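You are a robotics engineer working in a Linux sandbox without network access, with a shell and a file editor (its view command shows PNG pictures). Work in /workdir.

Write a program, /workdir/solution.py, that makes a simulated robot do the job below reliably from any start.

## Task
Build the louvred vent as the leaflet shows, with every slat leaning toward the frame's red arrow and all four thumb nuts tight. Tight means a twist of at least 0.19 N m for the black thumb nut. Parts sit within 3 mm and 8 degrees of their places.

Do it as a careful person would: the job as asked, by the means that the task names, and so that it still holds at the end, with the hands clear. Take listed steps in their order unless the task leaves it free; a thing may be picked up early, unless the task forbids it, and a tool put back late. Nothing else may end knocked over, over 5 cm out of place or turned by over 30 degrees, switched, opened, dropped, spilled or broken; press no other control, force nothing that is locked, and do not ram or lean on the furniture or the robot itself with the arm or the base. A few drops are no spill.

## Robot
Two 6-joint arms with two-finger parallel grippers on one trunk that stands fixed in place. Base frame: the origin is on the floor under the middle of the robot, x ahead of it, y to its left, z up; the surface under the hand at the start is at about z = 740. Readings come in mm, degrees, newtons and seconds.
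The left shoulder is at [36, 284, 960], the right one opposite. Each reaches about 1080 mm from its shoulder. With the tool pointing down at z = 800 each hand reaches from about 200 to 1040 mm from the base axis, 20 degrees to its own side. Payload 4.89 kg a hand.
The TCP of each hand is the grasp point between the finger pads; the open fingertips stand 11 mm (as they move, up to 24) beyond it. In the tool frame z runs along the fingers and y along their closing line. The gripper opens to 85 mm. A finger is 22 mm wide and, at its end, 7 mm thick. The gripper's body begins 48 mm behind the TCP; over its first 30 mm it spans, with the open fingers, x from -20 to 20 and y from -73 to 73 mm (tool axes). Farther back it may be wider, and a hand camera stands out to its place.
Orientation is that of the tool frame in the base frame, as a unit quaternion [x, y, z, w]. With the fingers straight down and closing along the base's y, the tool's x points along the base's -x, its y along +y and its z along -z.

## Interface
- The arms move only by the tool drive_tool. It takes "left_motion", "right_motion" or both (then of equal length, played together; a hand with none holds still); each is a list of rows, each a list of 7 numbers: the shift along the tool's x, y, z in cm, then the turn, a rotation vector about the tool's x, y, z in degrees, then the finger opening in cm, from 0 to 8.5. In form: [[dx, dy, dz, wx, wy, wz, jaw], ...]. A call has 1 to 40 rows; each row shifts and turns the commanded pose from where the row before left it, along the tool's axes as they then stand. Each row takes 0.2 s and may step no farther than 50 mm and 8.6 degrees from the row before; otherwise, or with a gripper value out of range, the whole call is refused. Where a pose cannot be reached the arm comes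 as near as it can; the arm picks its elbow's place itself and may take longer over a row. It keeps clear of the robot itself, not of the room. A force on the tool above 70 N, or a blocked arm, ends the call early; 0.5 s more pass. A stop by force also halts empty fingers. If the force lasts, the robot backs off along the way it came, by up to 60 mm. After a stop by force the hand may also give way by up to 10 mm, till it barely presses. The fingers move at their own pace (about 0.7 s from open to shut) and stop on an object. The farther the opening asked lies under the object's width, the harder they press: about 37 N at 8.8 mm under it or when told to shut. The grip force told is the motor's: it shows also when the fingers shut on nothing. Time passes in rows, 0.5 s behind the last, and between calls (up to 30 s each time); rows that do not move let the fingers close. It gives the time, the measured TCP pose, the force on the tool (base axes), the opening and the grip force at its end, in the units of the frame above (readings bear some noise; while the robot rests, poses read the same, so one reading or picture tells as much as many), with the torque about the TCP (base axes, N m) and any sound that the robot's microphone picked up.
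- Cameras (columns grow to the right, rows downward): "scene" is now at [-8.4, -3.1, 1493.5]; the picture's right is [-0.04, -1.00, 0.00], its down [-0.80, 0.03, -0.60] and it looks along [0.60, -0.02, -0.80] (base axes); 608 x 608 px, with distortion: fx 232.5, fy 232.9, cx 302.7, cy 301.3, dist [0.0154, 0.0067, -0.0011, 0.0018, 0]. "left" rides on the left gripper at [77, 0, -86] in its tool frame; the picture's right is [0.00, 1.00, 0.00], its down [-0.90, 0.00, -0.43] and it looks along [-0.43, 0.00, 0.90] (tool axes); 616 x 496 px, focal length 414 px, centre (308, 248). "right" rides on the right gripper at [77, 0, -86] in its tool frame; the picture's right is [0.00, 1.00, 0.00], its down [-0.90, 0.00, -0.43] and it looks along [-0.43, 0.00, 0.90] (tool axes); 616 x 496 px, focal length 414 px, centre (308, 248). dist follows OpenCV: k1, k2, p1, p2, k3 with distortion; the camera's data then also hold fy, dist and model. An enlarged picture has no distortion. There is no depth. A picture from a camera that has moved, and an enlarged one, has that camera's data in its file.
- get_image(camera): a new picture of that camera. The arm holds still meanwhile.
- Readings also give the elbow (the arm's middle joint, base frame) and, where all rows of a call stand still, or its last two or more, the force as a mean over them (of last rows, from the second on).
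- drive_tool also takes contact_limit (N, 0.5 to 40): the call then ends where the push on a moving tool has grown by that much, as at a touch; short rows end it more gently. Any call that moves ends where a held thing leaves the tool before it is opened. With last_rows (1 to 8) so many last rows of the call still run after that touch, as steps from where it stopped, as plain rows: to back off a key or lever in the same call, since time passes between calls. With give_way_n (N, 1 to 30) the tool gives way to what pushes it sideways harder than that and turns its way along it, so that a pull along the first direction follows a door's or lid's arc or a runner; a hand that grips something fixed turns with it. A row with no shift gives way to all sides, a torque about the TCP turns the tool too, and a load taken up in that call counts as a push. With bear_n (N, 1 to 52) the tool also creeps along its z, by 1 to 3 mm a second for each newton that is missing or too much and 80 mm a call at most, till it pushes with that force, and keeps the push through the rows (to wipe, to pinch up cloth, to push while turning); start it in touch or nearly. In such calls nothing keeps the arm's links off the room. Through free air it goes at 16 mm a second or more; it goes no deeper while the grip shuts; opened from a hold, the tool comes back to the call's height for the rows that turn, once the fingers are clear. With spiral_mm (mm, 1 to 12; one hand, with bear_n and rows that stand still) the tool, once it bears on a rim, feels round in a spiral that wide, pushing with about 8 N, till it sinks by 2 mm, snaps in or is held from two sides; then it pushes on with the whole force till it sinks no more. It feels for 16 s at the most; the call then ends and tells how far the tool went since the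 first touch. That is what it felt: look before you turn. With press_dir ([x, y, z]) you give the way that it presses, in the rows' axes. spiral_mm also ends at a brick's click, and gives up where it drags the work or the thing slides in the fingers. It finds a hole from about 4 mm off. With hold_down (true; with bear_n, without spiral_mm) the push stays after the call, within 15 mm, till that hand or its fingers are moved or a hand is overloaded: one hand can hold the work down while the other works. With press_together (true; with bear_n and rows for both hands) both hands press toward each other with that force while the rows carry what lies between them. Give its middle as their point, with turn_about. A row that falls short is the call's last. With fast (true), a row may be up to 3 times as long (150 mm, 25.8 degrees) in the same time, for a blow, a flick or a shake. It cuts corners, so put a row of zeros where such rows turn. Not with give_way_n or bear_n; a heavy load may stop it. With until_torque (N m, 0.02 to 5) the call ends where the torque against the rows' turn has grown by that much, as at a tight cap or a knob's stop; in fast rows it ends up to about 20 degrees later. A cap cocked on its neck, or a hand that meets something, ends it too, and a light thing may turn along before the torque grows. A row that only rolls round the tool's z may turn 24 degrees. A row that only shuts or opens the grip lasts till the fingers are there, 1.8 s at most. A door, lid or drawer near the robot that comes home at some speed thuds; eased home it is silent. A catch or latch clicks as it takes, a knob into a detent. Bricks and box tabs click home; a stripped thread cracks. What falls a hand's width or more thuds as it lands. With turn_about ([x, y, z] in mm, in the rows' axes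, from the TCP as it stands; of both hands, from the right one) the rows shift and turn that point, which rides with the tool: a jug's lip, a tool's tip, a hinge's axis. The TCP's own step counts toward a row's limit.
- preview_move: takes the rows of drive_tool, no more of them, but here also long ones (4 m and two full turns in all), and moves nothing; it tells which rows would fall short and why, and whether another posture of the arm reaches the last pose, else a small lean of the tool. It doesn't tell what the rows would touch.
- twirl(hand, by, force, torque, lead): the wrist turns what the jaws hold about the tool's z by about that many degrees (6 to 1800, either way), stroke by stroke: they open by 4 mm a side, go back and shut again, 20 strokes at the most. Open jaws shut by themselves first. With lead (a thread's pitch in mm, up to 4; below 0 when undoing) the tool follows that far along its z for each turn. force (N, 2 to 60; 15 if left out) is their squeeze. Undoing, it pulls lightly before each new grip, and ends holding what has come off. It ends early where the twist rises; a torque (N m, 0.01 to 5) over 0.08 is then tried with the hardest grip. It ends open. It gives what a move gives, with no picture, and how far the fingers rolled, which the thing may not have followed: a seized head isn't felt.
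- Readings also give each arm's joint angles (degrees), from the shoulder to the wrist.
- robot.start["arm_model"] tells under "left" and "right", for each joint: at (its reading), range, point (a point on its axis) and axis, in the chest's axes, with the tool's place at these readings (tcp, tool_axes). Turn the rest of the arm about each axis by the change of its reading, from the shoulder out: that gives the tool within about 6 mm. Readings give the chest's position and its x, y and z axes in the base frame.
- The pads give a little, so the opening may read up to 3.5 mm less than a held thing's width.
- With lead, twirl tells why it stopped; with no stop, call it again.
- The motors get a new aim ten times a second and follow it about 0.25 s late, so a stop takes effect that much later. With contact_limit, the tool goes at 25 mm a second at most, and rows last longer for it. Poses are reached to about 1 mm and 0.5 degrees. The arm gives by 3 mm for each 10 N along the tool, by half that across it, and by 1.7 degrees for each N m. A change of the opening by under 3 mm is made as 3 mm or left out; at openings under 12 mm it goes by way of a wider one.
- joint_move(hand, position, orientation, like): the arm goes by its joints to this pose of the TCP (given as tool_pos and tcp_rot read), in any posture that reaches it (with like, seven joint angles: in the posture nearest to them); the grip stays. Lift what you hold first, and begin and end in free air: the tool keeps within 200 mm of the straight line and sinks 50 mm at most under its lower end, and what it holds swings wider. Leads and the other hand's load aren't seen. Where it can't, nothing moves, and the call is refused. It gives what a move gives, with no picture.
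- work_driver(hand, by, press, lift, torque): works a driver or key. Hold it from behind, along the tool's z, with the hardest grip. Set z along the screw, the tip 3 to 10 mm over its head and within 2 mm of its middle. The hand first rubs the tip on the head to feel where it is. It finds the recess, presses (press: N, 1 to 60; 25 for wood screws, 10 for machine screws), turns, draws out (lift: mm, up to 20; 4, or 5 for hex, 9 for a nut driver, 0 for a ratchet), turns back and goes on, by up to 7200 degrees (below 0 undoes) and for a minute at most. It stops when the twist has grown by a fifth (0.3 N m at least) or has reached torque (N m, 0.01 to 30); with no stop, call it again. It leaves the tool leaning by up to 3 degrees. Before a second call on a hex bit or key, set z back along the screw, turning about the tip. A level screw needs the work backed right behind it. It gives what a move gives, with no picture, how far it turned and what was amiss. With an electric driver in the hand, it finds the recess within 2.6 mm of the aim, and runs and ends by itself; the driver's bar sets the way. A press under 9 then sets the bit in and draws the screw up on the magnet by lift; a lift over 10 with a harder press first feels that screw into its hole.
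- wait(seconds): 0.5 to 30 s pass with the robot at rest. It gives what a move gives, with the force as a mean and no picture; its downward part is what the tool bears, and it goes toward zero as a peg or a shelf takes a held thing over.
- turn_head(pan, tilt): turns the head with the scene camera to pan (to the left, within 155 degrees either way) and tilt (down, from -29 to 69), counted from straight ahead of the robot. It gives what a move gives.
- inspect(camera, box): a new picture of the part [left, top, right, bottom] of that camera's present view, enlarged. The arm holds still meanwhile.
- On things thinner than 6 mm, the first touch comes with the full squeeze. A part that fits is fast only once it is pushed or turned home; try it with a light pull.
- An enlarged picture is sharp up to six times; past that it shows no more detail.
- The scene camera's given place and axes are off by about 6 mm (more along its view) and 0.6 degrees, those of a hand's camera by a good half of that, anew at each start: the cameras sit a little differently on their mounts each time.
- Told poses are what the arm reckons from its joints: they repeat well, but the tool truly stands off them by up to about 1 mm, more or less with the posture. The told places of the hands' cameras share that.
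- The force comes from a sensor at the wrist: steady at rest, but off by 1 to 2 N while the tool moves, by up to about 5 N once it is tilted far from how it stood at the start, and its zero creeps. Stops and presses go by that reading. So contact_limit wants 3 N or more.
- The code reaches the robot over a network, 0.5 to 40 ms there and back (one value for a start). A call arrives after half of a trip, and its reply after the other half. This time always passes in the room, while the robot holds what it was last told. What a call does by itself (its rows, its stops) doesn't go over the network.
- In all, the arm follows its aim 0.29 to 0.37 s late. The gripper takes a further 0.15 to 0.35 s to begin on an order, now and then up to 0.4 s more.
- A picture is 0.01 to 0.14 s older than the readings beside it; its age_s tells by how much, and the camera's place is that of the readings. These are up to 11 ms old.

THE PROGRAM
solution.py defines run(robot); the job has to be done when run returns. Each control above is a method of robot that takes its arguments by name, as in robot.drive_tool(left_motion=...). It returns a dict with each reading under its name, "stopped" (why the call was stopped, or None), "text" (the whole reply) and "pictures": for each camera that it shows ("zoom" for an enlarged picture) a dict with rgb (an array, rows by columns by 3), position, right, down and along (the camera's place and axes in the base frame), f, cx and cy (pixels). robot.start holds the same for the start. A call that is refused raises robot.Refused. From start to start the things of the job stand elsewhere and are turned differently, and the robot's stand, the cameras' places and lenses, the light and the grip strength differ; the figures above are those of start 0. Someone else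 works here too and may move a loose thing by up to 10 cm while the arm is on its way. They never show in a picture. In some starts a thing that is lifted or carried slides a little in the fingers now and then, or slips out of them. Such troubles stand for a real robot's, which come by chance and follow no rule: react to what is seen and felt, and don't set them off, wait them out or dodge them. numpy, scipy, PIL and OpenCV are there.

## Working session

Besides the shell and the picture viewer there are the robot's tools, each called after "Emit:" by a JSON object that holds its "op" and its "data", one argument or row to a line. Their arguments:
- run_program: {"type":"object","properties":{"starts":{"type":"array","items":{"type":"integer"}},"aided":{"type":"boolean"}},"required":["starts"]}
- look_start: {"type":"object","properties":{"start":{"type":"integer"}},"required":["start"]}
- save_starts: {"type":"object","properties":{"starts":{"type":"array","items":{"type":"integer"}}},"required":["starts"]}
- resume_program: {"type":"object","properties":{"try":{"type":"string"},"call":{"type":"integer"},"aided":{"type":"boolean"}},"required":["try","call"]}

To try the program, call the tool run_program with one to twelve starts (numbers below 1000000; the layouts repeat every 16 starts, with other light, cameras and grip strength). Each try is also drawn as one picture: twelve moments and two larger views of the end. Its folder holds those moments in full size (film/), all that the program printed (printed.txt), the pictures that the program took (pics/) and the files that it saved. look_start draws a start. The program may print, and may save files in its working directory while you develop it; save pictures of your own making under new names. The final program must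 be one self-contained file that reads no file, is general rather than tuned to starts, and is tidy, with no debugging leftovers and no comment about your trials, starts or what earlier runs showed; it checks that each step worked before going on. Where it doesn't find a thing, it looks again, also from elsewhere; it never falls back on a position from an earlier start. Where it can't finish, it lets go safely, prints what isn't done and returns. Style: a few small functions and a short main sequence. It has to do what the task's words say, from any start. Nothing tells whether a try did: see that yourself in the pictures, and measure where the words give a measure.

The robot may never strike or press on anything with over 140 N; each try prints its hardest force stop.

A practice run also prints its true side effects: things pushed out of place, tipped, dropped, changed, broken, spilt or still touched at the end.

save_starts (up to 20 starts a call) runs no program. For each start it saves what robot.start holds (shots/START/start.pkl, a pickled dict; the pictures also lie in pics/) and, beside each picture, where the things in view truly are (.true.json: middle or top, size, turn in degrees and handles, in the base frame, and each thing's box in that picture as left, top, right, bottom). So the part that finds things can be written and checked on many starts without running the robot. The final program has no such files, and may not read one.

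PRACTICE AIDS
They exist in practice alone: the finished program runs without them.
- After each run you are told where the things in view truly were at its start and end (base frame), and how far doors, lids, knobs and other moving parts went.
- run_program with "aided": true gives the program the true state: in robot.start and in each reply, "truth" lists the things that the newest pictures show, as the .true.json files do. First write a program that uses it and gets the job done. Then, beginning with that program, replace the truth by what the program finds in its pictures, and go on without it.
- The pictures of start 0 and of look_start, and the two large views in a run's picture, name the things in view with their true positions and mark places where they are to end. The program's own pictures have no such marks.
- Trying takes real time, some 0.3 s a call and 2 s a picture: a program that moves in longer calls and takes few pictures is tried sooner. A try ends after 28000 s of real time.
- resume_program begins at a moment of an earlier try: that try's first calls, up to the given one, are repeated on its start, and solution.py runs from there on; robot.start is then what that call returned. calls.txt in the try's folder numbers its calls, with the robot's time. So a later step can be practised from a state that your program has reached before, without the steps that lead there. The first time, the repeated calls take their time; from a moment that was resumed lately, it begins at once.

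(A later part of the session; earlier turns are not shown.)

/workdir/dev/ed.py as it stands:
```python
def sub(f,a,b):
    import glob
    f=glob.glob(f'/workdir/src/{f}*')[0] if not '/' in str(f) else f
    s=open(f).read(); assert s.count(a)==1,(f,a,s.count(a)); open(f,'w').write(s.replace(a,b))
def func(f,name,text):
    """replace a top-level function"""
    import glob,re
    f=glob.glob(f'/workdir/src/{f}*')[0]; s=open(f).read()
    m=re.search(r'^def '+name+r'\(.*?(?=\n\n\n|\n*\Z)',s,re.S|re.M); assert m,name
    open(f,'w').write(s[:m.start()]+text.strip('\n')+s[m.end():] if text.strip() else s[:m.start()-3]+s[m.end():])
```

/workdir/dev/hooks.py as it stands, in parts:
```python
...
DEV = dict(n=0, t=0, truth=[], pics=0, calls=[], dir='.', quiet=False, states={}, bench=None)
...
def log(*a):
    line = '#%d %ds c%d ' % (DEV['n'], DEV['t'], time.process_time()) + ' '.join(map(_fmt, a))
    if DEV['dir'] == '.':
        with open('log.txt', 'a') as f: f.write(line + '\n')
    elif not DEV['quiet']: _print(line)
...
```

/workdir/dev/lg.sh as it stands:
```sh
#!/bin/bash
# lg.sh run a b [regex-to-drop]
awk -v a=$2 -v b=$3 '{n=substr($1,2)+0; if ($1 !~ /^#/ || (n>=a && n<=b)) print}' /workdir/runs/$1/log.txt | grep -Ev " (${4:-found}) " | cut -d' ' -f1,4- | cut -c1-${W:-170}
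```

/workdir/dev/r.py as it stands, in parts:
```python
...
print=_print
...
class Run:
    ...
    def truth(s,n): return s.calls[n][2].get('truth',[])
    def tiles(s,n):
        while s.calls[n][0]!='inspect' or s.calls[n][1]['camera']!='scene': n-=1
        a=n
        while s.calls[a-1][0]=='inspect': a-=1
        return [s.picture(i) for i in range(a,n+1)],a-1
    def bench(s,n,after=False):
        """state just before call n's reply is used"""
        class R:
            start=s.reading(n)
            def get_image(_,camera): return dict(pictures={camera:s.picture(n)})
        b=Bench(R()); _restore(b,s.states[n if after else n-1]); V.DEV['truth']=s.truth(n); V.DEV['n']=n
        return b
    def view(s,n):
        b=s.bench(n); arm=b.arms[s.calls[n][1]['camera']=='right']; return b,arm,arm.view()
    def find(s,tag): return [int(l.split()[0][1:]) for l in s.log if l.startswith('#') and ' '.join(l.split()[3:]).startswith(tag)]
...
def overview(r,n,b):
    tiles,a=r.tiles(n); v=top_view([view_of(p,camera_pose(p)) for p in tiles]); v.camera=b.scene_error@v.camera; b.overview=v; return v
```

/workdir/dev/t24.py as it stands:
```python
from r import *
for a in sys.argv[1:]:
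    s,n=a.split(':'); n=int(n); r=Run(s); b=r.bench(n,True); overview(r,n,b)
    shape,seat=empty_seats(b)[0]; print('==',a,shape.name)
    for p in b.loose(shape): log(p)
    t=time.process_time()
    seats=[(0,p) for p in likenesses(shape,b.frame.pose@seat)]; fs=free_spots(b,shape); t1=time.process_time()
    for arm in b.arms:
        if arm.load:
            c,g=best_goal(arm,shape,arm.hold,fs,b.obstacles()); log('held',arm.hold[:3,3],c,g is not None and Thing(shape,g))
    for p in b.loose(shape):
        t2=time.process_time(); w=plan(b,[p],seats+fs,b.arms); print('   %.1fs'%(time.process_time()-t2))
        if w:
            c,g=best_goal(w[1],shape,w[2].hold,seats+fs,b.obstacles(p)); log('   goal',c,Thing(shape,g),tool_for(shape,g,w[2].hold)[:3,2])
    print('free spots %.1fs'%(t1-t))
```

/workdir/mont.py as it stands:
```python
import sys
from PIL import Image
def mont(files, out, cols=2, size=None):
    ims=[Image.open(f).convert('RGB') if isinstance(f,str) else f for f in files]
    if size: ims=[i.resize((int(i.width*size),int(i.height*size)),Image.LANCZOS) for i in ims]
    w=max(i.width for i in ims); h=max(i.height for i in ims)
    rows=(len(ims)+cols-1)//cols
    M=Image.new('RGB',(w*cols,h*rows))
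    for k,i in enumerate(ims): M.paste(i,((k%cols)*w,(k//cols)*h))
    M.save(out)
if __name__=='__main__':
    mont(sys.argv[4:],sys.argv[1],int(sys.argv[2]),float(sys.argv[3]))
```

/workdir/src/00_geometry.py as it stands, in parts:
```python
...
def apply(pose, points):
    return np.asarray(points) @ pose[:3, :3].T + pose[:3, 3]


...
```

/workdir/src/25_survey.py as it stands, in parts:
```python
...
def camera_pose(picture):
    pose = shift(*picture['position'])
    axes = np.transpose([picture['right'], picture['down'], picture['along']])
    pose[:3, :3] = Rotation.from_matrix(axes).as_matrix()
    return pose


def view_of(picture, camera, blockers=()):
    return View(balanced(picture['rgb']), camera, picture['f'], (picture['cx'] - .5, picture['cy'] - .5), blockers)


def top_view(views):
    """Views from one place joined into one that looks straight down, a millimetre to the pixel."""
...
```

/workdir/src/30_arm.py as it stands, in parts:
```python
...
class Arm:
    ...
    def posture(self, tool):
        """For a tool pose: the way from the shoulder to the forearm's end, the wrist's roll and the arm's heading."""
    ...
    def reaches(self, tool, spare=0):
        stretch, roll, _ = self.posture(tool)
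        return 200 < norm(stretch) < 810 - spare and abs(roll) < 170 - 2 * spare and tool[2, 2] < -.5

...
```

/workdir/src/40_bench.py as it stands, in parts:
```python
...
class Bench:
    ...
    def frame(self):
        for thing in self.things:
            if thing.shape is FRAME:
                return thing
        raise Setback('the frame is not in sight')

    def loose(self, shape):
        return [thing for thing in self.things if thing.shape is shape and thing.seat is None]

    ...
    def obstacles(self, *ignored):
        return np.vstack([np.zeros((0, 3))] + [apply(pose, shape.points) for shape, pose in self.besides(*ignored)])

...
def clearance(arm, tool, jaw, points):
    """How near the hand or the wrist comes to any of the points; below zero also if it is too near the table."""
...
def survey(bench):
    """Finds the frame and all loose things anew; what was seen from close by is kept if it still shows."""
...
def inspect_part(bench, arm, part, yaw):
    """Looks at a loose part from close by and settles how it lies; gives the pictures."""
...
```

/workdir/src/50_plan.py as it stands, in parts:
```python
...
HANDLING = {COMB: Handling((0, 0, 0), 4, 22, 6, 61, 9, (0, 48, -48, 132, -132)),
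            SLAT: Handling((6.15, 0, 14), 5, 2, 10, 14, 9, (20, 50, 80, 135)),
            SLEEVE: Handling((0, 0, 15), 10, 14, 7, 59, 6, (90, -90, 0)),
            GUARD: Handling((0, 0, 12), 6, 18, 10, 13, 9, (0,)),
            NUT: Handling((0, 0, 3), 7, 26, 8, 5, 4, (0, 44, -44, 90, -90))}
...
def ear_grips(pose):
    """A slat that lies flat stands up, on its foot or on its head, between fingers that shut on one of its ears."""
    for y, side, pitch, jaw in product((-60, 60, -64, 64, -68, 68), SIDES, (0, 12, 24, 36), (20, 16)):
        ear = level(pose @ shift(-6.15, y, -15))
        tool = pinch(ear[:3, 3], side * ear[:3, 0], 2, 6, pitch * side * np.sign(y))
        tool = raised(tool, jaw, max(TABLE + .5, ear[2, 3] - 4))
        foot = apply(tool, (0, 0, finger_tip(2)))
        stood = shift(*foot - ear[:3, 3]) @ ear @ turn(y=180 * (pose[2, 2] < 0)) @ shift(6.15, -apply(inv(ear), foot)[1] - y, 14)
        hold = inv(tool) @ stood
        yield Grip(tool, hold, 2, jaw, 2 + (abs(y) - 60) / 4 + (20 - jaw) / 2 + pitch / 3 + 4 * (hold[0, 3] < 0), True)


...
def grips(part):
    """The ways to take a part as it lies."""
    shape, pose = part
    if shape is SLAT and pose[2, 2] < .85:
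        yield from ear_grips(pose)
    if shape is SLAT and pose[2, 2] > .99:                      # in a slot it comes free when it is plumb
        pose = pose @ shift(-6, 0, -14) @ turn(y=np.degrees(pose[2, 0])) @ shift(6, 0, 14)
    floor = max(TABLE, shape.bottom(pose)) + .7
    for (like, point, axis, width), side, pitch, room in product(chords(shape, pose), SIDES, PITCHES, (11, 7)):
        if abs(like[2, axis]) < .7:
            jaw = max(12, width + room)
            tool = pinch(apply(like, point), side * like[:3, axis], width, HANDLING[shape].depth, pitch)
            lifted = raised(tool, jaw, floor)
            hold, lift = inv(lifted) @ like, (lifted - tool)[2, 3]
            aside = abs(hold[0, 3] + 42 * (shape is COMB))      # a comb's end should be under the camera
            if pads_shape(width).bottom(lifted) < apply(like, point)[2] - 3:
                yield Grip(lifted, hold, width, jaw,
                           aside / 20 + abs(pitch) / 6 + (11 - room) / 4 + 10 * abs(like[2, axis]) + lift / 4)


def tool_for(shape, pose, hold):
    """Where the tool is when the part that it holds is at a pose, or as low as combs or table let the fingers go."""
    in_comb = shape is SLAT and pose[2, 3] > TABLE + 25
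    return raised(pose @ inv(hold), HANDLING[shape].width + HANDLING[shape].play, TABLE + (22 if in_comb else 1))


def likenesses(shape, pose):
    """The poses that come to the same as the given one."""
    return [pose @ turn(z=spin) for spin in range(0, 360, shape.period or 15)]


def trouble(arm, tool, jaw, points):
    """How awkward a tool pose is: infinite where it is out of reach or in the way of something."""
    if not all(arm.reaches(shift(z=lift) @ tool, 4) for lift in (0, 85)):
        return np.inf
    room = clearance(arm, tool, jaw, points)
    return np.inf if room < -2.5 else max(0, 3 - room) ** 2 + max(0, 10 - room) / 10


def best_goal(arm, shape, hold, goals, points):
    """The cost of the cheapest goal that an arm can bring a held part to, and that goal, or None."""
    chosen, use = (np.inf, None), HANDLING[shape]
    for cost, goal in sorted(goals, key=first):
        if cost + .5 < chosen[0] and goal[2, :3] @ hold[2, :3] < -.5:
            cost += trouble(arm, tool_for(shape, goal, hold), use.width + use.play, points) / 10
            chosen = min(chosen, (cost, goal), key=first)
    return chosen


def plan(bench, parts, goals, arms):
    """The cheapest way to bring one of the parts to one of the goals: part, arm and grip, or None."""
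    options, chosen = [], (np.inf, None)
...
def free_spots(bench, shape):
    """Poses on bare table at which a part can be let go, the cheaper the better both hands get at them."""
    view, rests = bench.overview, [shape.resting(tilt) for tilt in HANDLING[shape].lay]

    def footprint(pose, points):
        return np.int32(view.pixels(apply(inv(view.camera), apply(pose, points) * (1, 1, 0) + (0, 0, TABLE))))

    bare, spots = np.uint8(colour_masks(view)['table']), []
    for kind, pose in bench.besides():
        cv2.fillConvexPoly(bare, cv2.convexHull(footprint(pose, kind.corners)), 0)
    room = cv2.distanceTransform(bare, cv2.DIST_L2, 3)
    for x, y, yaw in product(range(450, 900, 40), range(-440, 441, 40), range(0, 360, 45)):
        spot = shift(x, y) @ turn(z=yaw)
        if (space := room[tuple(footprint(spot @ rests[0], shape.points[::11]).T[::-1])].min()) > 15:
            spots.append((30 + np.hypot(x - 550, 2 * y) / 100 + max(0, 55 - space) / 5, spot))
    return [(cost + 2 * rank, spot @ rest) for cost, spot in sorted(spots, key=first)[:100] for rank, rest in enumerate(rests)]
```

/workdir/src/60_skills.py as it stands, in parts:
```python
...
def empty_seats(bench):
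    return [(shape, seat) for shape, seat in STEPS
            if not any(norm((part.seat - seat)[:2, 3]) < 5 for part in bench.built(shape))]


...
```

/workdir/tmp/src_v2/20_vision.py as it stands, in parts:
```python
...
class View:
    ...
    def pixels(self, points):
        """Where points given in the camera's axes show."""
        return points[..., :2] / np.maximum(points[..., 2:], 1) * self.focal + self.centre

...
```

```bash
cd /workdir && cat > dev/t22.py <<'EOF'
from r import *
r=Run(sys.argv[1]); n=int(sys.argv[2]); b=r.bench(n,True); overview(r,n,b)
shape,seat=empty_seats(b)[0]; fs=free_spots(b,shape)
for part in b.loose(shape)[:int(sys.argv[3]) if len(sys.argv)>3 else 9]:
    log(part); pts=b.obstacles(part)
    for g in grips(part):
      for arm in b.arms:
        if norm(arm.posture(g.tool)[0])<830 and g.jaw!=16 and g.cost<12: print(arm.side,g.tool[:3,3],g.tool[:3,2],g.jaw,'%.1f'%g.cost,g.by_ear,g.hold[:3,3],'stretch %.0f roll %.0f'%(norm(arm.posture(g.tool)[0]),arm.posture(g.tool)[1]),arm.reaches(g.tool,4),'room %.1f self %.1f'%(clearance(arm,g.tool,g.jaw,pts),clearance(arm,g.tool,g.jaw,apply(part.pose,shape.points))),'%.1f'%best_goal(arm,shape,g.hold,[(0,p) for p in likenesses(shape,b.frame.pose@seat)]+fs,pts)[0])
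EOF
export OMP_NUM_THREADS=1; python dev/t22.py 016_start11 277; python dev/t22.py 016_start10 237 1 | grep left | head -14
```

```text
#277 0s c3 slat [1043.8  362.5  743.4] yaw 91.7 tilt 65.1 pitch 0.2 m0.86 (true [ 1.2 -0.5  0.6] y91 t66)
left [984.35 344.55 765.14] [ 0.  0. -1.] 20 2.0 True [60.   -6.15 10.11] stretch 819 roll 178 False room 30.0 self 2.7 31.3
left [984.35 344.55 765.14] [ 0.  0. -1.] 20 6.0 True [-60.     6.15  10.11] stretch 819 roll -2 False room 30.0 self 2.7 31.3
left [980.35 344.43 765.14] [ 0.  0. -1.] 20 3.0 True [64.   -6.15 10.11] stretch 815 roll 178 False room 26.1 self 2.7 31.3
left [980.35 344.43 765.14] [ 0.  0. -1.] 20 7.0 True [-64.     6.15  10.11] stretch 815 roll -2 False room 26.1 self 2.7 31.3
left [976.35 344.31 765.14] [ 0.  0. -1.] 20 4.0 True [68.   -6.15 10.11] stretch 811 roll 178 False room 22.2 self 2.7 31.3
left [976.35 344.31 765.14] [ 0.  0. -1.] 20 8.0 True [-68.     6.15  10.11] stretch 811 roll -2 False room 22.2 self 2.7 31.3
left [757.58 477.07 765.18] [ 0.  0. -1.] 20 6.0 True [-60.    -6.15  10.11] stretch 589 roll -104 True room 28.8 self 2.7 30.8
left [757.71 473.31 765.89] [-0.01  0.21 -0.98] 20 10.0 True [-57.    -6.15  -2.32] stretch 588 roll -100 True room 28.4 self 2.7 0.4
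left [757.58 477.07 765.18] [ 0.  0. -1.] 20 2.0 True [60.    6.15 10.11] stretch 589 roll 76 True room 28.8 self 2.7 30.8
left [757.71 473.31 765.89] [-0.01  0.21 -0.98] 20 6.0 True [57.    6.15 -2.32] stretch 588 roll 80 True room 28.4 self 2.7 0.4
left [757.83 469.71 765.9 ] [-0.01  0.41 -0.91] 20 10.0 True [ 51.35   6.15 -14.08] stretch 591 roll 84 True room 26.7 self 2.7 2.5
left [761.74 357.14 765.14] [ 0.  0. -1.] 20 2.0 True [60.   -6.15 10.11] stretch 594 roll -94 True room -2.7 self 2.7 0.9
left [761.61 360.9  765.85] [ 0.01 -0.21 -0.98] 20 6.0 True [57.   -6.15 -2.32] stretch 589 roll -99 True room -1.3 self 2.7 0.6
left [761.48 364.5  765.85] [ 0.01 -0.41 -0.91] 20 10.0 True [ 51.35  -6.15 -14.08] stretch 588 roll -104 True room -1.2 self 2.7 inf
left [761.74 357.14 765.14] [ 0.  0. -1.] 20 6.0 True [-60.     6.15  10.11] stretch 594 roll 86 True room -2.7 self 2.7 0.9
left [761.61 360.9  765.85] [ 0.01 -0.21 -0.98] 20 10.0 True [-57.     6.15  -2.32] stretch 589 roll 81 True room -1.3 self 2.7 0.6
left [757.44 481.07 765.19] [ 0.  0. -1.] 20 7.0 True [-64.    -6.15  10.11] stretch 589 roll -104 True room 32.8 self 2.7 30.8
left [757.57 477.3  765.9 ] [-0.01  0.21 -0.98] 20 11.0 True [-60.91  -6.15  -3.15] stretch 588 roll -100 True room 32.3 self 2.7 0.3
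left [757.44 481.07 765.19] [ 0.  0. -1.] 20 3.0 True [64.    6.15 10.11] stretch 589 roll 76 True room 32.8 self 2.7 30.8
left [757.57 477.3  765.9 ] [-0.01  0.21 -0.98] 20 7.0 True [60.91  6.15 -3.15] stretch 588 roll 80 True room 32.3 self 2.7 0.3
```

```bash
cd /workdir && ls runs/016_start11/*.jpg | tail -5
```

```text
runs/016_start11/v0268_seat.jpg
runs/016_start11/v0277_survey.jpg
runs/016_start11/v0285_survey.jpg
runs/016_start11/v0293_survey.jpg
runs/016_start11/v0301_survey.jpg
```

```bash
cd /workdir/dev && python - <<'EOF'
from ed import *
sub('50','pitch * side * np.sign(y))','-pitch * side * np.sign(y))')
sub('50','aside / 20 + abs(pitch) / 6 +','aside / 20 + abs(pitch) / 15 + pitch ** 2 / 400 +')
func('50','best_goal','''
def best_goal(arm, shape, hold, goals, points):
    """The cost of the cheapest goal that an arm can bring a held part to, and that goal, or None."""
    chosen, use = (np.inf, None), HANDLING[shape]
    for cost, goal in sorted(goals, key=first):
        lean = 1 + goal[2, :3] @ hold[2, :3]
        cost += 40 * lean
        if cost + .5 < chosen[0] and lean < .5:
            cost += trouble(arm, tool_for(shape, goal, hold), use.width + use.play, points) / 10
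            chosen = min(chosen, (cost, goal), key=first)
    return chosen
''')
sub('50','(30 + np.hypot','(40 + np.hypot')
EOF
cd ..; export OMP_NUM_THREADS=1; python dev/t24.py 016_start2:497 016_start7:510 016_start5:340 016_start8:297 016_start11:277 016_start10:237;  python dev/t22.py 016_start10 237 | grep -v right | cut -c1-170 | awk 'NR==1 || /slat/ || / 20 [2-6]\.0 /'
```

```text
== 016_start2:497 nut
#497 0s c2 nut [ 498.  -391.5  750.6] yaw 178.8 tilt 42.0 pitch 0.0 m0.63
#497 0s c4 plan 5.75 [nut [ 498.  -391.5  750.6] yaw 178.8 tilt 42.0 pitch 0.0 m0.63 left [ 0.62 -0.   19.77] [ 0.5  -0.01 -0.87] [26 37 4.28 False]]
   1.6s
#497 0s c4    goal 0.88 nut [754.9  13.  806.1] yaw -102.3 tilt 0.0 pitch 0.0 [ 0.04  0.2  -0.98]
free spots 0.6s
== 016_start7:510 nut
#510 0s c5 nut [ 558.8 -475.5  753. ] yaw -29.2 tilt 90.0 pitch 0.0 m0.53 (true [ 3.2 -2.5 -2. ] y31 t46)
#510 0s c7 plan 28.21 [nut [ 558.8 -475.5  753. ] yaw -29.2 tilt 90.0 pitch 0.0 m0.53 (true [ 3.2 -2.5 -2. ] y31 t46) right [ 0.9   0.91 21.28] [-0.55  0.05 -0.84] [26 37 7.76 False]]
   0.9s
#510 0s c7    goal 20.04 nut [689.1 -23.8 805.9] yaw -43.2 tilt 0.0 pitch -0.0 [ 0.63 -0.59 -0.5 ]
free spots 0.5s
== 016_start5:340 sleeve
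#340 0s c8 sleeve [ 636.4 -448.3  747. ] yaw 91.2 tilt 90.0 pitch 0.0 m0.71 (true [ 0.6 -0.7 -1. ] y1 t90)
#340 0s c11 plan 21.16 [sleeve [ 636.4 -448.3  747. ] yaw 91.2 tilt 90.0 pitch 0.0 m0.71 (true [ 0.6 -0.7 -1. ] y1 t90) right [ 3.53  0.   30.26] [ 0.02 -0.81 -0.59] [14 25 12.70 False]]
   2.7s
#340 0s c11    goal 7.67 sleeve [ 669.5 -131.6  766.9] yaw -88.5 tilt 0.0 pitch -0.0 [-0.02  0.59 -0.81]
free spots 0.6s
== 016_start8:297 slat
#297 0s c12 slat [802.6 297.5 743.4] yaw 106.9 tilt 65.3 pitch 0.2 m0.89 (true [-0.6 -0.5  0.6] y107 t66)
#297 0s c14 plan 45.01 [slat [802.6 297.5 743.4] yaw 106.9 tilt 65.3 pitch 0.2 m0.89 (true [-0.6 -0.5  0.6] y107 t66) left [60.    6.15 10.11] [ 0.  0. -1.] [2 20 2.00 True]]
   0.9s
#297 0s c14    goal 43.01 slat [610.    0.  756.8] yaw 0.0 tilt 20.0 pitch 0.0 [-0.34  0.   -0.94]
free spots 0.6s
== 016_start11:277 slat
#277 0s c15 slat [1043.8  362.5  743.4] yaw 91.7 tilt 65.1 pitch 0.2 m0.86 (true [ 1.2 -0.5  0.6] y91 t66)
#277 0s c16 plan 54.54 [slat [1043.8  362.5  743.4] yaw 91.7 tilt 65.1 pitch 0.2 m0.86 (true [ 1.2 -0.5  0.6] y91 t66) left [-60.38   6.15  22.63] [ 0.21  0.01 -0.98] [2 20 10.00 True]]
   0.3s
#277 0s c16    goal 44.54 slat [650.    0.  756.8] yaw 0.0 tilt 20.0 pitch 0.0 [-0.33 -0.21 -0.92]
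free spots 0.5s
== 016_start10:237 slat
#237 0s c17 slat [743.5 416.5 744.7] yaw -178.0 tilt 66.3 pitch -0.2 m0.93 (true [-0.5 -0.5 -0.7] y-178 t66)
#237 0s c17 slat [796.9 391.  746.1] yaw 167.9 tilt 74.5 pitch -0.2 m0.86 (true [ 0.1  0.  -1.1] y168 t76)
#237 0s c19 plan 35.04 [slat [743.5 416.5 744.7] yaw -178.0 tilt 66.3 pitch -0.2 m0.93 (true [-0.5 -0.5 -0.7] y-178 t66) left [60.   -6.15 10.11] [ 0.  0. -1.] [2 16 4.00 True]]
   0.9s
#237 0s c19    goal 0.88 slat [788.4 -75.4 768.1] yaw 25.2 tilt 0.0 pitch -0.0 (true [-18.4  -8.6  -0.1] y25 t3) [-0. -0. -1.]
#237 0s c19 plan 7.42 [slat [796.9 391.  746.1] yaw 167.9 tilt 74.5 pitch -0.2 m0.86 (true [ 0.1  0.  -1.1] y168 t76) left [68.   -6.15 10.11] [ 0.  0. -1.] [2 20 4.00 True]]
   0.4s
#237 0s c19    goal 1.03 slat [788.4 -75.4 768.1] yaw 25.2 tilt 0.0 pitch -0.0 (true [-18.4  -8.6  -0.1] y25 t3) [-0. -0. -1.]
free spots 0.5s
#237 0s c2 slat [743.5 416.5 744.7] yaw -178.0 tilt 66.3 pitch -0.2 m0.93 (true [-0.5 -0.5 -0.7] y-178 t66)
left [757.58 477.07 765.18] [ 0.  0. -1.] 20 6.0 True [-60.    -6.15  10.11] stretch 589 roll -104 True room 28.8 self 2.7 43.2
left [757.58 477.07 765.18] [ 0.  0. -1.] 20 2.0 True [60.    6.15 10.11] stretch 589 roll 76 True room 28.8 self 2.7 43.2
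left [757.45 480.83 765.89] [ 0.01 -0.21 -0.98] 20 6.0 True [60.38  6.15 22.63] stretch 594 roll 72 True room 28.9 self 2.7 44.1
left [761.74 357.14 765.14] [ 0.  0. -1.] 20 2.0 True [60.   -6.15 10.11] stretch 594 roll -94 True room -2.7 self 2.7 0.9
left [761.87 353.38 765.85] [-0.01  0.21 -0.98] 20 6.0 True [60.38 -6.15 22.63] stretch 602 roll -89 True room -2.7 self 2.7 1.8
left [761.74 357.14 765.14] [ 0.  0. -1.] 20 6.0 True [-60.     6.15  10.11] stretch 594 roll 86 True room -2.7 self 2.7 0.9
left [757.44 481.07 765.19] [ 0.  0. -1.] 20 3.0 True [64.    6.15 10.11] stretch 589 roll 76 True room 32.8 self 2.7 43.2
left [761.88 353.14 765.14] [ 0.  0. -1.] 20 3.0 True [64.   -6.15 10.11] stretch 594 roll -94 True room -2.7 self 2.7 1.0
left [757.3  485.06 765.21] [ 0.  0. -1.] 20 4.0 True [68.    6.15 10.11] stretch 589 roll 76 True room 35.0 self 2.7 43.2
left [762.01 349.15 765.14] [ 0.  0. -1.] 20 4.0 True [68.   -6.15 10.11] stretch 595 roll -93 True room -2.7 self 2.7 1.0
#237 0s c3 slat [796.9 391.  746.1] yaw 167.9 tilt 74.5 pitch -0.2 m0.86 (true [ 0.1  0.  -1.1] y168 t76)
left [825.15 446.27 768.9 ] [ 0.  0. -1.] 20 6.0 True [-60.    -6.15  10.11] stretch 656 roll -114 True room 33.3 self 2.4 43.2
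left [825.15 446.27 768.9 ] [ 0.  0. -1.] 20 2.0 True [60.    6.15 10.11] stretch 656 roll 66 True room 33.3 self 2.4 43.2
left [825.93 449.95 769.61] [-0.04 -0.2  -0.98] 20 6.0 True [60.38  6.15 22.63] stretch 672 roll 62 True room 35.0 self 2.4 44.1
left [800.04 328.92 768.47] [ 0.  0. -1.] 20 2.0 True [60.   -6.15 10.11] stretch 635 roll -105 True room -1.6 self 2.4 0.9
left [799.25 325.24 769.18] [ 0.04  0.2  -0.98] 20 6.0 True [60.38 -6.15 22.63] stretch 632 roll -102 True room 0.5 self 2.4 1.8
left [800.04 328.92 768.47] [ 0.  0. -1.] 20 6.0 True [-60.     6.15  10.11] stretch 635 roll 75 True room -1.6 self 2.4 0.9
left [825.98 450.18 768.92] [ 0.  0. -1.] 20 3.0 True [64.    6.15 10.11] stretch 657 roll 66 True room 34.0 self 2.4 43.2
left [799.2  325.01 768.46] [ 0.  0. -1.] 20 3.0 True [64.   -6.15 10.11] stretch 635 roll -105 True room 0.9 self 2.4 1.0
left [826.82 454.09 768.93] [ 0.  0. -1.] 20 4.0 True [68.    6.15 10.11] stretch 658 roll 65 True room 34.7 self 2.4 43.2
left [798.36 321.1  768.44] [ 0.  0. -1.] 20 4.0 True [68.   -6.15 10.11] stretch 635 roll -105 True room 1.8 self 2.4 1.0
```

```bash
cd /workdir && ls runs/016_start10/*.jpg | sed -n '35,70p' | xargs -n1 basename | tr '\n' ' '; dev/lg.sh 016_start10 225 262
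```

```text
v0192_inspect.jpg v0194_last.jpg v0200_hold.jpg v0202_hold.jpg v0212_seat.jpg v0214_inspect.jpg v0216_last.jpg v0222_hold.jpg v0224_hold.jpg v0233_seat.jpg v0235_inspect.jpg v0237_last.jpg v0249_survey.jpg v0251_inspect.jpg v0253_last.jpg v0267_survey.jpg v0269_inspect.jpg v0271_last.jpg v0283_survey.jpg v0285_inspect.jpg v0287_last.jpg v0300_survey.jpg v0302_inspect.jpg v0304_last.jpg #228 stopped [774.9 -81.6 802.3] [-0.5  0.1  0.8] 1.9 the force on the tool changed
#229 lowered, short by 0.07 [0.6 0.3 7.2] [0.06 0.03 0.  ]
#233 frame -0.1 0.1 0.0 0.0 0.0 0.0 0.63 frame [754.3 -91.5 740.1] yaw 25.2 tilt 0.0 pitch -0.0 (true [-0.3 -0.5 -0.1] y25 t0)
#233 seat [0.69 0.19 1.13] [-0.03  2.51  0.11] 0.89 slat [769.9 -83.9 769.2] yaw 25.4 tilt 2.5 pitch -0.0 (true [ 0.1 -0.1 -1.2] y25 t3)
#233 ===== slat [37.65  0.   28.  ]
#233 plan 7.66 [slat [796.7 391.2 744.7] yaw 167.9 tilt 75.6 pitch -0.2 m0.86 (true [ 0.3 -0.2  0.3] y168 t76) left [68.   -6.15 10.11] [20 4.00 True]]
#235 inspect slat [796.9 391.  746. ] yaw 168.0 tilt 74.8 pitch -0.2 (true [ 0.1  0.  -1. ] y168 t76) 0.90
#235 plan 7.73 [slat [796.9 391.  746. ] yaw 168.0 tilt 74.8 pitch -0.2 m0.86 (true [ 0.1  0.  -1. ] y168 t76) left [68.   -6.15 10.11] [20 4.00 True]]
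#237 last look slat [796.9 391.  746.1] yaw 167.9 tilt 74.5 pitch -0.2 m0.86 (true [ 0.1  0.  -1.1] y168 t76) 0.81
#240 stopped [798.5 320.6 769.5] [-0.3  0.7  1. ] 19.9 the force on the tool changed
#240 at grip [-0.46  0.28 -4.86] [-0.3  0.7  1. ]
#240 PRINT Looking again: the fingers met something on their way down
#249 overview frame 0.64
#249 survey leaflet:1 frame:1 guard:1 pin plate:1 rack:1 comb:0 slat:2 nut:4 sleeve:4
#249 ===== slat [37.65  0.   28.  ]
#249 plan 17.39 [slat [800.3 392.4 743.4] yaw 168.0 tilt 75.0 pitch -0.2 m0.92 (true [-3.3 -1.4  1.6] y168 t76) left [68.   -6.15 10.11] [16 6.00 True]]
#251 inspect slat [796.8 391.4 745.8] yaw 167.9 tilt 74.9 pitch -0.2 (true [ 0.2 -0.4 -0.8] y168 t76) 0.91
#251 plan 10.76 [slat [796.8 391.4 745.8] yaw 167.9 tilt 74.9 pitch -0.2 m0.92 (true [ 0.2 -0.4 -0.8] y168 t76) left [68.   -6.15 10.11] [20 4.00 True]]
#253 last look slat [796.9 391.1 746. ] yaw 167.9 tilt 75.4 pitch -0.0 m0.92 (true [ 0.1 -0.1 -1. ] y168 t76) 0.81
#258 stopped [798.4 321.1 769.7] [-0.2 -0.1  1. ] 19.9 the force on the tool changed
#258 at grip [-0.12  0.07 -5.06] [-0.2 -0.1  1. ]
#258 PRINT Looking again: the fingers met something on their way down
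```

```bash
cd /workdir && cat > dev/t25.py <<'EOF'
from r import *
V.show=lambda *a:None
for s in sys.argv[1:]:
    r=Run(s); print('==',s); lasts=r.find('last look')
    for n in r.find('inspect '):
        b,arm,v=r.view(n); overview(r,n,b); shape,seat=empty_seats(b)[0]
        part=min(b.loose(shape),key=lambda t:norm(v.pixels(apply(inv(v.camera),t.pose[:3,3]))-v.centre))
        views=[v]+[r.view(m)[2] for m in lasts if 0<m-n<4 and 0]
        V.close_views=lambda *a:views; t=time.process_time(); V.DEV['truth']=r.truth(n)
        try: inspect_part(b,arm,part,0)
        except Setback as e: print('SETBACK',e)
        if time.process_time()-t>1.5: print('      %.1fs'%(time.process_time()-t))
EOF
export OMP_NUM_THREADS=1; (python dev/t25.py 016_start12 016_start7 016_start0 > tmp/o1 2>&1 &  python dev/t25.py 016_start5 016_start2 > tmp/o2 2>&1; wait); cat tmp/o1 tmp/o2 | sed 's/ 0s c[0-9]* inspect//' | cut -c1-150
```

```text
== 016_start12
#43 comb [673.9 254.7 748.8] yaw 1.9 tilt -0.2 pitch -0.1 (true [0.1 0.3 1.2] y-88 t0) 0.56
      6.3s
#54 comb [610.8 347.4 748.7] yaw 169.6 tilt 0.2 pitch -0.0 (true [0.2 0.6 1.3] y80 t0) 0.67
#79 comb [673.6 254.9 748.8] yaw 1.9 tilt -0.2 pitch -0.0 (true [0.4 0.1 1.2] y-88 t0) 0.54
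      6.0s
== 016_start7
#43 comb [561.1 195.3 749.2] yaw 178.3 tilt 0.0 pitch 0.1 (true [-0.1 -0.3  0.8] y-92 t0) 0.66
#64 comb [485.2 152.4 749.4] yaw 162.2 tilt 0.1 pitch 0.1 (true [-0.2  0.6  0.6] y-108 t0) 0.70
#81 comb [528.5 209.7 749.2] yaw 167.0 tilt 0.1 pitch 0.1 (true [-0.5  0.3  0.8] y-103 t0) 0.72
#112 slat [675.3 141.7 770.2] yaw -90.0 tilt -4.6 pitch -0.1 (true [-0.3  1.3 -1.2] y-90 t3) 0.54
      6.9s
#135 slat [675.3 142.2 769.9] yaw -89.9 tilt -0.3 pitch -0.0 (true [-0.3  0.8 -0.9] y-90 t3) 0.67
#157 slat [733.3  82.6 769.7] yaw -90.0 tilt 0.8 pitch 0.1 (true [-0.3  0.4 -0.7] y-90 t3) 0.69
#179 slat [675.3  52.6 769.9] yaw -89.9 tilt 0.3 pitch -0.1 (true [-0.3  0.4 -0.9] y-90 t3) 0.73
#203 slat [675.2 216.6 769.1] yaw 89.9 tilt 0.7 pitch -0.2 (true [-0.2  0.4 -0.1] y90 t3) 0.78
#225 slat [455.1 -84.2 744.1] yaw -14.3 tilt 65.6 pitch -0.0 (true [-0.1  0.2 -0.1] y-14 t66) 0.92
#246 slat [ 747.3 -140.4  742.7] yaw -174.7 tilt 64.7 pitch 0.2 (true [-0.3  0.4  1.3] y-175 t66) 0.93
#275 slat [ 643.2 -188.7  769.2] yaw -88.2 tilt 0.2 pitch 0.1 (true [-0.2  0.7 -1.2] y-88 t3) 0.79
#296 slat [659.  382.8 744.1] yaw 69.8 tilt 66.1 pitch -0.1 (true [ 0.   0.2 -0.1] y70 t66) 0.95
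#325 sleeve [ 424.3 -324.8  763.9] yaw 0.1 tilt -0.1 pitch -0.2 (true [-0.3 -0.2 -0.9] y86 t0) 0.88
#354 sleeve [ 520.1 -115.8  765.6] yaw -0.1 tilt -0.1 pitch 0.2 (true [ 0.9  0.8 -2.6] y63 t0) 0.80
#376 sleeve [ 487.1 -218.7  764. ] yaw 0.3 tilt 0.0 pitch -0.2 (true [-0.1 -0.3 -1. ] y66 t0) 0.89
#397 sleeve [510.6 -75.8 764.3] yaw -0.0 tilt -0.0 pitch -0.1 (true [-0.6 -0.2 -1.3] y-137 t0) 0.84
#420 guard [ 746.9 -534.2  739.3] yaw 75.9 tilt 0.1 pitch 0.1 (true [0.1 0.2 0.7] y-14 t0) 0.83
#441 nut [ 404.4 -475.5  748.5] yaw 0.5 tilt -0.1 pitch -0.1 0.91
#462 nut [ 444.1 -275.4  749.9] yaw 1.3 tilt -0.1 pitch -0.0 0.90
#482 nut [ 508.7 -409.3  751.8] yaw 0.0 tilt -0.0 pitch 0.0 0.85
== 016_start0
#43 comb [600.9 220.5 748.7] yaw 177.8 tilt 0.2 pitch 0.0 (true [ 0.1 -0.5  1.3] y-92 t0) 0.63
#65 comb [535.7 229.6 748.6] yaw 175.5 tilt 0.2 pitch -0.1 (true [0.3 0.4 1.4] y-95 t0) 0.59
      3.7s
#95 slat [775.3 191.5 769.4] yaw -90.1 tilt -5.0 pitch -0.2 (true [-0.3  1.5 -0.4] y-90 t3) 0.54
      5.6s
#118 slat [775.  193.  769.2] yaw -90.0 tilt 1.2 pitch 0.1 (true [-0.   0.  -0.2] y-90 t3) 0.66
#139 slat [774.6 266.8 769.3] yaw 89.9 tilt 1.4 pitch -0.0 (true [ 0.4  0.2 -0.3] y90 t3) 0.78
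#161 slat [541.9 -23.4 743.9] yaw -156.6 tilt 65.5 pitch 0.0 (true [ 0.1 -0.6  0.1] y-157 t66) 0.91
#184 slat [912.6 299.5 743.1] yaw 2.8 tilt 65.7 pitch 0.1 (true [ 0.4 -0.5  0.9] y3 t66) 0.94
#204 slat [620.7 429.9 743. ] yaw 156.6 tilt 65.0 pitch -0.0 (true [0.3 0.1 1. ] y157 t66) 0.90
#226 slat [886.4  59.6 743.2] yaw -11.7 tilt 65.3 pitch 0.2 (true [0.6 0.4 0.8] y-12 t66) 0.93
#247 slat [731.8  73.3 751. ] yaw 101.7 tilt 40.8 pitch -0.3 (true [ 0.2 -0.3  1. ] y102 t41) 0.83
#276 slat [ 744.2 -185.   769.3] yaw -92.7 tilt 2.5 pitch 0.2 (true [-0.2 -1.  -1.3] y-93 t3) 0.82
#306 sleeve [ 520.3 -173.2  765.8] yaw -0.2 tilt -0.0 pitch -0.1 (true [ 0.7 -0.8 -2.8] y72 t0) 0.77
#328 sleeve [ 801.9 -344.5  766. ] yaw 0.0 tilt -0.1 pitch 0.2 (true [ 0.1 -1.5 -3. ] y9 t0) 0.76
#351 sleeve [ 599.5 -147.4  766.1] yaw -0.2 tilt 0.0 pitch 0.1 (true [ 0.5 -0.6 -3.1] y129 t0) 0.77
#374 sleeve [ 554.7 -147.4  765.5] yaw 0.0 tilt -0.1 pitch -0.2 (true [ 0.3 -0.6 -2.5] y-162 t0) 0.74
#397 guard [ 799.6 -492.4  741.1] yaw 63.8 tilt -0.2 pitch 0.1 (true [-0.6 -0.6 -1.1] y-26 t0) 0.79
#418 nut [ 533.2 -353.6  749.1] yaw 0.4 tilt -0.1 pitch -0.1 0.87
#438 nut [ 620.6 -529.6  748.5] yaw -0.7 tilt -0.0 pitch -0.1 0.88
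#460 nut [ 865.5 -187.9  749.4] yaw 0.4 tilt -0.1 pitch 0.1 0.87
#480 nut [ 618.4 -310.2  753.2] yaw 1.6 tilt 0.0 pitch 0.0 0.79
== 016_start5
#43 comb [624.7 243.5 748.6] yaw 4.4 tilt 0.0 pitch -0.0 (true [ 0.3 -0.5  1.4] y-86 t0) 0.67
#66 comb [563.6 230.9 748.8] yaw 2.5 tilt -0.0 pitch 0.1 (true [-0.6  0.1  1.2] y92 t0) 0.63
#96 slat [774.7 272.5 769.4] yaw -89.9 tilt -1.3 pitch 0.2 (true [ 0.3  0.5 -0.4] y-90 t3) 0.62
#118 slat [861.6 303.1 771.3] yaw -92.1 tilt -2.4 pitch -0.8 (true [ 0.4 -0.1 -4.3] y-92 t6) 0.70
#141 slat [774.9 153.1 768.9] yaw -89.8 tilt 1.4 pitch 0.2 (true [ 0.1 -0.1  0.1] y-90 t3) 0.66
#162 slat [774.9 347.7 769.2] yaw 90.1 tilt 1.2 pitch 0.0 (true [ 0.1 -0.7 -0.2] y90 t3) 0.72
#183 slat [774.8 377.7 769.2] yaw 90.1 tilt 1.1 pitch -0.1 (true [ 0.2 -0.7 -0.2] y90 t3) 0.73
#206 slat [502.9 199.1 743.3] yaw -174.1 tilt 65.5 pitch -0.1 (true [ 0.1 -0.1  0.7] y-174 t66) 0.83
#227 slat [716.5 482.2 743.4] yaw 49.0 tilt 66.2 pitch 0.1 (true [ 0.5 -0.2  0.6] y49 t66) 0.94
#250 slat [896.3 -51.  743.3] yaw 24.0 tilt 65.0 pitch 0.3 (true [-0.3 -0.   0.7] y24 t66) 0.91
#279 sleeve [ 859.2 -161.2  764.3] yaw -0.2 tilt 0.0 pitch 0.1 (true [-0.2  0.2 -1.3] y151 t0) 0.88
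#301 sleeve [ 681.4 -323.1  764. ] yaw 0.1 tilt -0.0 pitch -0.1 (true [-0.4  0.1 -1. ] y-159 t0) 0.81
#331 sleeve [779.3  99.  747.9] yaw 2.2 tilt 81.0 pitch 0.1 0.53
      3.0s
== 016_start2
#43 comb [513.4 237.1 749.3] yaw 6.1 tilt -0.1 pitch -0.1 (true [-0.4 -0.1  0.7] y-84 t0) 0.71
#65 comb [593.8 213.5 749.3] yaw 176.1 tilt 0.2 pitch 0.0 (true [ 0.2 -0.5  0.7] y-94 t0) 0.65
#86 comb [515.4 237.3 749.2] yaw 5.0 tilt -3.6 pitch -0.5 (true [-0.4 -1.3  0.8] y-85 t0) 0.65
      6.1s
#116 slat [725.1 103.3 769.3] yaw -89.9 tilt 2.2 pitch -0.1 (true [-0.1 -0.3 -0.3] y-90 t3) 0.72
#137 slat [725.2 132.7 770.1] yaw -90.1 tilt -0.4 pitch -0.3 (true [-0.2  0.3 -1.1] y-90 t3) 0.67
#158 slat [724.9 192.5 769.4] yaw -89.8 tilt -0.9 pitch 0.3 (true [ 0.1  0.5 -0.4] y-90 t3) 0.63
#181 slat [724.9 222.5 770.3] yaw -90.2 tilt -0.8 pitch -0.4 (true [ 0.1  0.5 -1.3] y-90 t3) 0.66
#203 slat [707.2 297.7 769.7] yaw 90.4 tilt -0.0 pitch 0.4 (true [-0.2 -0.7 -0.7] y90 t3) 0.78
#225 slat [725.1 327.5 770.1] yaw 90.4 tilt 0.3 pitch 0.2 (true [-0.1 -0.5 -1.1] y90 t3) 0.75
#247 slat [ 665.8 -113.2  769.4] yaw -102.4 tilt 1.2 pitch 0.0 (true [ 0.2  0.2 -1.4] y-103 t3) 0.68
#269 slat [447.1 146.  744. ] yaw -175.7 tilt 65.8 pitch -0.3 (true [-0.1 -0.  -0. ] y-176 t66) 0.88
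#290 slat [724.9 410.3 743.7] yaw -89.3 tilt 65.4 pitch -0.0 (true [ 0.1 -0.3  0.3] y-89 t66) 0.93
#319 sleeve [ 457.9 -332.7  765.5] yaw -0.4 tilt 0.0 pitch -0.0 (true [ 0.1 -0.3 -2.5] y-98 t0) 0.82
#346 sleeve [ 664.6 -243.8  766.1] yaw 0.0 tilt 0.3 pitch -0.0 (true [-0.6 -1.2 -3.1] y166 t0) 0.75
#368 sleeve [ 468.  -164.5  765.6] yaw 0.2 tilt 0.1 pitch -0.1 (true [ 0.  -0.5 -2.6] y-66 t0) 0.75
#390 sleeve [ 573.  -505.4  764.8] yaw -0.0 tilt -0.1 pitch 0.1 (true [-1.   0.4 -1.8] y-179 t0) 0.79
#412 guard [ 801.7 -420.6  741. ] yaw 103.0 tilt 0.0 pitch -0.0 (true [-0.7 -0.4 -1. ] y-167 t0) 0.85
#435 nut [505.7 -68.9 749.4] yaw 1.0 tilt -0.0 pitch -0.1 0.93
#455 nut [ 472.9 -246.2  748.6] yaw 1.7 tilt -0.0 pitch -0.2 0.87
#476 nut [ 528.2 -533.   749.3] yaw 0.5 tilt -0.0 pitch -0.1 0.88
#497 nut [ 498.1 -391.7  750.9] yaw 177.2 tilt 44.0 pitch 0.1 0.85
#508 nut [ 498.2 -391.5  750.7] yaw 177.5 tilt 44.1 pitch 0.1 (true [-1.2 -0.5 -0.7] y-156 t44) 0.84
#519 nut [ 498.3 -391.8  750.8] yaw 177.6 tilt 44.0 pitch 0.1 (true [-1.3 -0.2 -0.8] y-156 t44) 0.85
#530 nut [ 498.2 -391.7  750.8] yaw 177.5 tilt 44.0 pitch 0.1 (true [-1.2 -0.3 -0.8] y-156 t44) 0.86
#541 nut [ 498.2 -391.8  750.5] yaw 177.3 tilt 44.0 pitch 0.1 (true [-1.2 -0.2 -0.5] y-156 t44) 0.83
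```

```bash
cd /workdir && cat > dev/t26.py <<'EOF'
from r import *
for a in sys.argv[1:]:
    s,n=a.split(':'); n=int(n); r=Run(s); b=r.bench(n); tiles,_=r.tiles(n); V.DEV['truth']=r.truth(_)
    V.overlook=lambda b:top_view([view_of(p,camera_pose(p)) for p in tiles]); V.DEBUG=len(sys.argv)==2
    t=time.process_time(); survey(b); print('%.1fs'%(time.process_time()-t))
EOF
export OMP_NUM_THREADS=1; python dev/t26.py 016_start5:329; python dev/t26.py 016_start10:249; python mont.py tmp/a.png 1 1 tmp/v0329_survey.jpg
```

```text
#329 0s c2 overview frame 0.68
#329 0s c3 PRINT     leaflet 60653 [953.65  28.06 744.01] 0.84 61407
#329 0s c4 PRINT     guard 22864 [ 824.07 -312.12  740.  ] 0.92 22864
#329 0s c4 PRINT     nut 917 [ 816.97 -322.24  750.6 ] 0.32 386
#329 0s c5 PRINT     nut 724 [ 595.19 -290.88  748.  ] 0.71 724
#329 0s c5 PRINT     nut 537 [ 690.59 -441.16  748.  ] 0.69 537
#329 0s c5 PRINT     nut 529 [ 620.15 -497.97  748.  ] 0.71 529
#329 0s c5 PRINT     nut 509 [576.28 -79.82 748.  ] 0.70 509
#329 0s c6 PRINT     nut 285 [ 714.66 -111.16  753.  ] 0.59 58
#329 0s c6 PRINT     nut 264 [ 731.4  -316.12  750.6 ] 0.38 46
#329 0s c6 PRINT     sleeve 841 [ 636.37 -448.4   747.  ] 0.67 841
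#329 0s c7 PRINT     sleeve 285 [ 737.45 -129.4   747.  ] 0.40 285
#329 0s c7 PRINT     sleeve 148 [652.94 -50.84 747.  ] 0.33 114
#329 0s c7 PRINT     sleeve 98 [ 655.17 -134.14  747.  ] 0.37 97
#329 0s c7 PRINT     sleeve 97 [ 545.38 -296.66  747.  ] 0.17 50
#329 0s c8 PRINT     sleeve 91 [651.42   3.11 747.  ] 0.43 82
#329 0s c8 PRINT     sleeve 23 [756.91  94.76 763.  ] 0.45 23
#329 0s c8 PRINT     sleeve 23 [649.63  70.17 747.  ] 0.34 19
#329 0s c8 survey leaflet:1 frame:1 guard:1 pin plate:1 rack:1 comb:0 slat:0 nut:4 sleeve:2
#329 0s c8 found frame [724.8 -26.1 739.9] yaw -88.5 tilt 0.0 pitch -0.0 m0.83 (true [0.2 0.1 0.1] y-89 t0)
#329 0s c8 found rack [774.9 264.9 740. ] yaw 0.0 tilt -0.0 pitch -0.0 m0.58
#329 0s c8 found pin plate [ 604.8 -310.1  740. ] yaw 0.1 tilt -0.0 pitch 0.0 m0.84
#329 0s c8 found leaflet [953.6  28.1 744. ] yaw 5.3 tilt 30.0 pitch -0.0 m0.84
#329 0s c8 found guard [ 824.1 -312.1  740. ] yaw 175.2 tilt 0.0 pitch 0.0 m0.92 (true [-0.1  0.1 -0. ] y-95 t0)
#329 0s c8 found nut [ 595.2 -290.9  748. ] yaw -0.2 tilt -0.0 pitch -0.0 m0.71
#329 0s c8 found nut [ 620.1 -498.   748. ] yaw -0.2 tilt -0.0 pitch -0.0 m0.71
#329 0s c8 found nut [576.3 -79.8 748. ] yaw 0.3 tilt -0.0 pitch 0.0 m0.70
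#329 0s c8 found nut [ 690.6 -441.2  748. ] yaw 0.2 tilt -0.0 pitch 0.0 m0.69
#329 0s c8 found sleeve [ 636.4 -448.4  747. ] yaw 91.0 tilt 90.0 pitch 0.0 m0.67 (true [ 0.6 -0.6 -1. ] y1 t90)
#329 0s c8 found sleeve [756.9  94.8 763. ] yaw -0.3 tilt 0.0 pitch 0.0 m0.45
7.6s
#249 0s c2 overview frame 0.68
#249 0s c3 PRINT     leaflet 62671 [951.04 -85.25 744.01] 0.84 63382
#249 0s c3 PRINT     guard 23216 [ 840.27 -449.59  740.  ] 0.88 23216
#249 0s c4 PRINT     slat 8956 [745.08 417.6  743.4 ] 0.93 4111
#249 0s c5 PRINT     slat 4845 [800.29 392.43 743.4 ] 0.92 4845
#249 0s c6 PRINT     slat 4347 [779.45  97.38 769.  ] 0.45 2375
#249 0s c7 PRINT     slat 1958 [724.47  79.53 769.  ] 0.41 1532
#249 0s c7 PRINT     slat 426 [745.59 101.52 769.01] 0.44 354
#249 0s c8 PRINT     nut 1185 [ 821.9  -450.56  753.  ] 0.28 415
#249 0s c8 PRINT     nut 771 [ 601.66 -409.19  748.  ] 0.73 771
#249 0s c8 PRINT     nut 611 [ 533.88 -264.34  748.  ] 0.66 606
#249 0s c8 PRINT     nut 563 [ 655.28 -581.11  748.  ] 0.75 563
#249 0s c9 PRINT     nut 525 [511.58 -90.07 748.  ] 0.79 525
#249 0s c9 PRINT     nut 483 [845.69 -27.55 753.  ] 0.33 188
#249 0s c9 PRINT     sleeve 483 [846.79 -57.3  747.  ] 0.30 486
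#249 0s c10 PRINT     sleeve 369 [ 610.8  -516.78  763.  ] 0.77 369
#249 0s c10 PRINT     sleeve 304 [ 520.05 -384.84  763.  ] 0.64 262
#249 0s c10 PRINT     sleeve 233 [752.7   81.02 747.  ] 0.44 130
#249 0s c10 PRINT     sleeve 225 [ 558.6  -175.21  763.  ] 0.71 225
#249 0s c11 PRINT     sleeve 157 [ 638.81 -170.53  747.  ] 0.18 59
#249 0s c11 PRINT     sleeve 42 [ 545.36 -367.11  747.  ] 0.26 42
#249 0s c11 PRINT     sleeve 33 [839.55 -73.61 763.  ] 0.28 36
#249 0s c11 PRINT     sleeve 27 [ 593.61 -276.69  763.  ] 0.49 27
#249 0s c12 PRINT     sleeve 26 [791.11  29.36 763.  ] 0.31 56
#249 0s c12 PRINT     sleeve 26 [833.28  15.46 747.  ] 0.35 26
#249 0s c12 survey leaflet:1 frame:1 guard:1 pin plate:1 rack:1 comb:0 slat:3 nut:4 sleeve:4
#249 0s c12 found frame [754.3 -91.5 740.1] yaw 25.2 tilt 0.0 pitch -0.0 m0.82 (true [-0.3 -0.5 -0.1] y25 t0)
#249 0s c12 found rack [775.5 214.6 740. ] yaw 0.1 tilt -0.0 pitch -0.0 m0.66
#249 0s c12 found pin plate [ 605.  -359.4  740. ] yaw -0.1 tilt 0.0 pitch 0.0 m0.82
#249 0s c12 found leaflet [951.  -85.3 744. ] yaw 4.7 tilt 30.0 pitch -0.0 m0.84
#249 0s c12 found guard [ 840.3 -449.6  740. ] yaw 19.0 tilt 0.0 pitch 0.0 m0.88 (true [ 0.7 -1.4  0. ] y109 t0)
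#249 0s c12 found slat [745.1 417.6 743.4] yaw -177.9 tilt 65.4 pitch -0.2 m0.93 (true [-2.1 -1.6  0.6] y-178 t66)
#249 0s c12 found slat [800.3 392.4 743.4] yaw 168.0 tilt 75.0 pitch -0.2 m0.92 (true [-3.3 -1.4  1.6] y168 t76)
#249 0s c12 found slat [779.4  97.4 769. ] yaw -96.8 tilt 15.4 pitch -0.1 m0.45 (true [ -9.4  -7.4 -15. ] y84 t112)
#249 0s c12 found nut [511.6 -90.1 748. ] yaw 0.8 tilt 0.0 pitch 0.0 m0.79
#249 0s c12 found nut [ 655.3 -581.1  748. ] yaw -0.6 tilt -0.0 pitch -0.0 m0.75
#249 0s c12 found nut [ 601.7 -409.2  748. ] yaw 0.1 tilt -0.0 pitch -0.0 m0.73
#249 0s c12 found nut [ 533.9 -264.3  748. ] yaw 0.2 tilt 0.0 pitch 0.0 m0.66
#249 0s c12 found sleeve [ 610.8 -516.8  763. ] yaw -0.0 tilt -0.0 pitch -0.0 m0.77 (true [ 0.2 -1.2  0. ] y156 t0)
#249 0s c12 found sleeve [ 558.6 -175.2  763. ] yaw -0.1 tilt 0.0 pitch -0.0 m0.71 (true [-0.6 -0.8 -0. ] y178 t0)
#249 0s c12 found sleeve [ 520.  -384.8  763. ] yaw -0.1 tilt 0.0 pitch 0.0 m0.64 (true [-0.  -1.2 -0. ] y-20 t0)
#249 0s c12 found sleeve [ 593.6 -276.7  763. ] yaw 0.1 tilt 0.0 pitch 0.0 m0.49 (true [-4.6  1.7  6. ] y-46 t0)
11.4s
```

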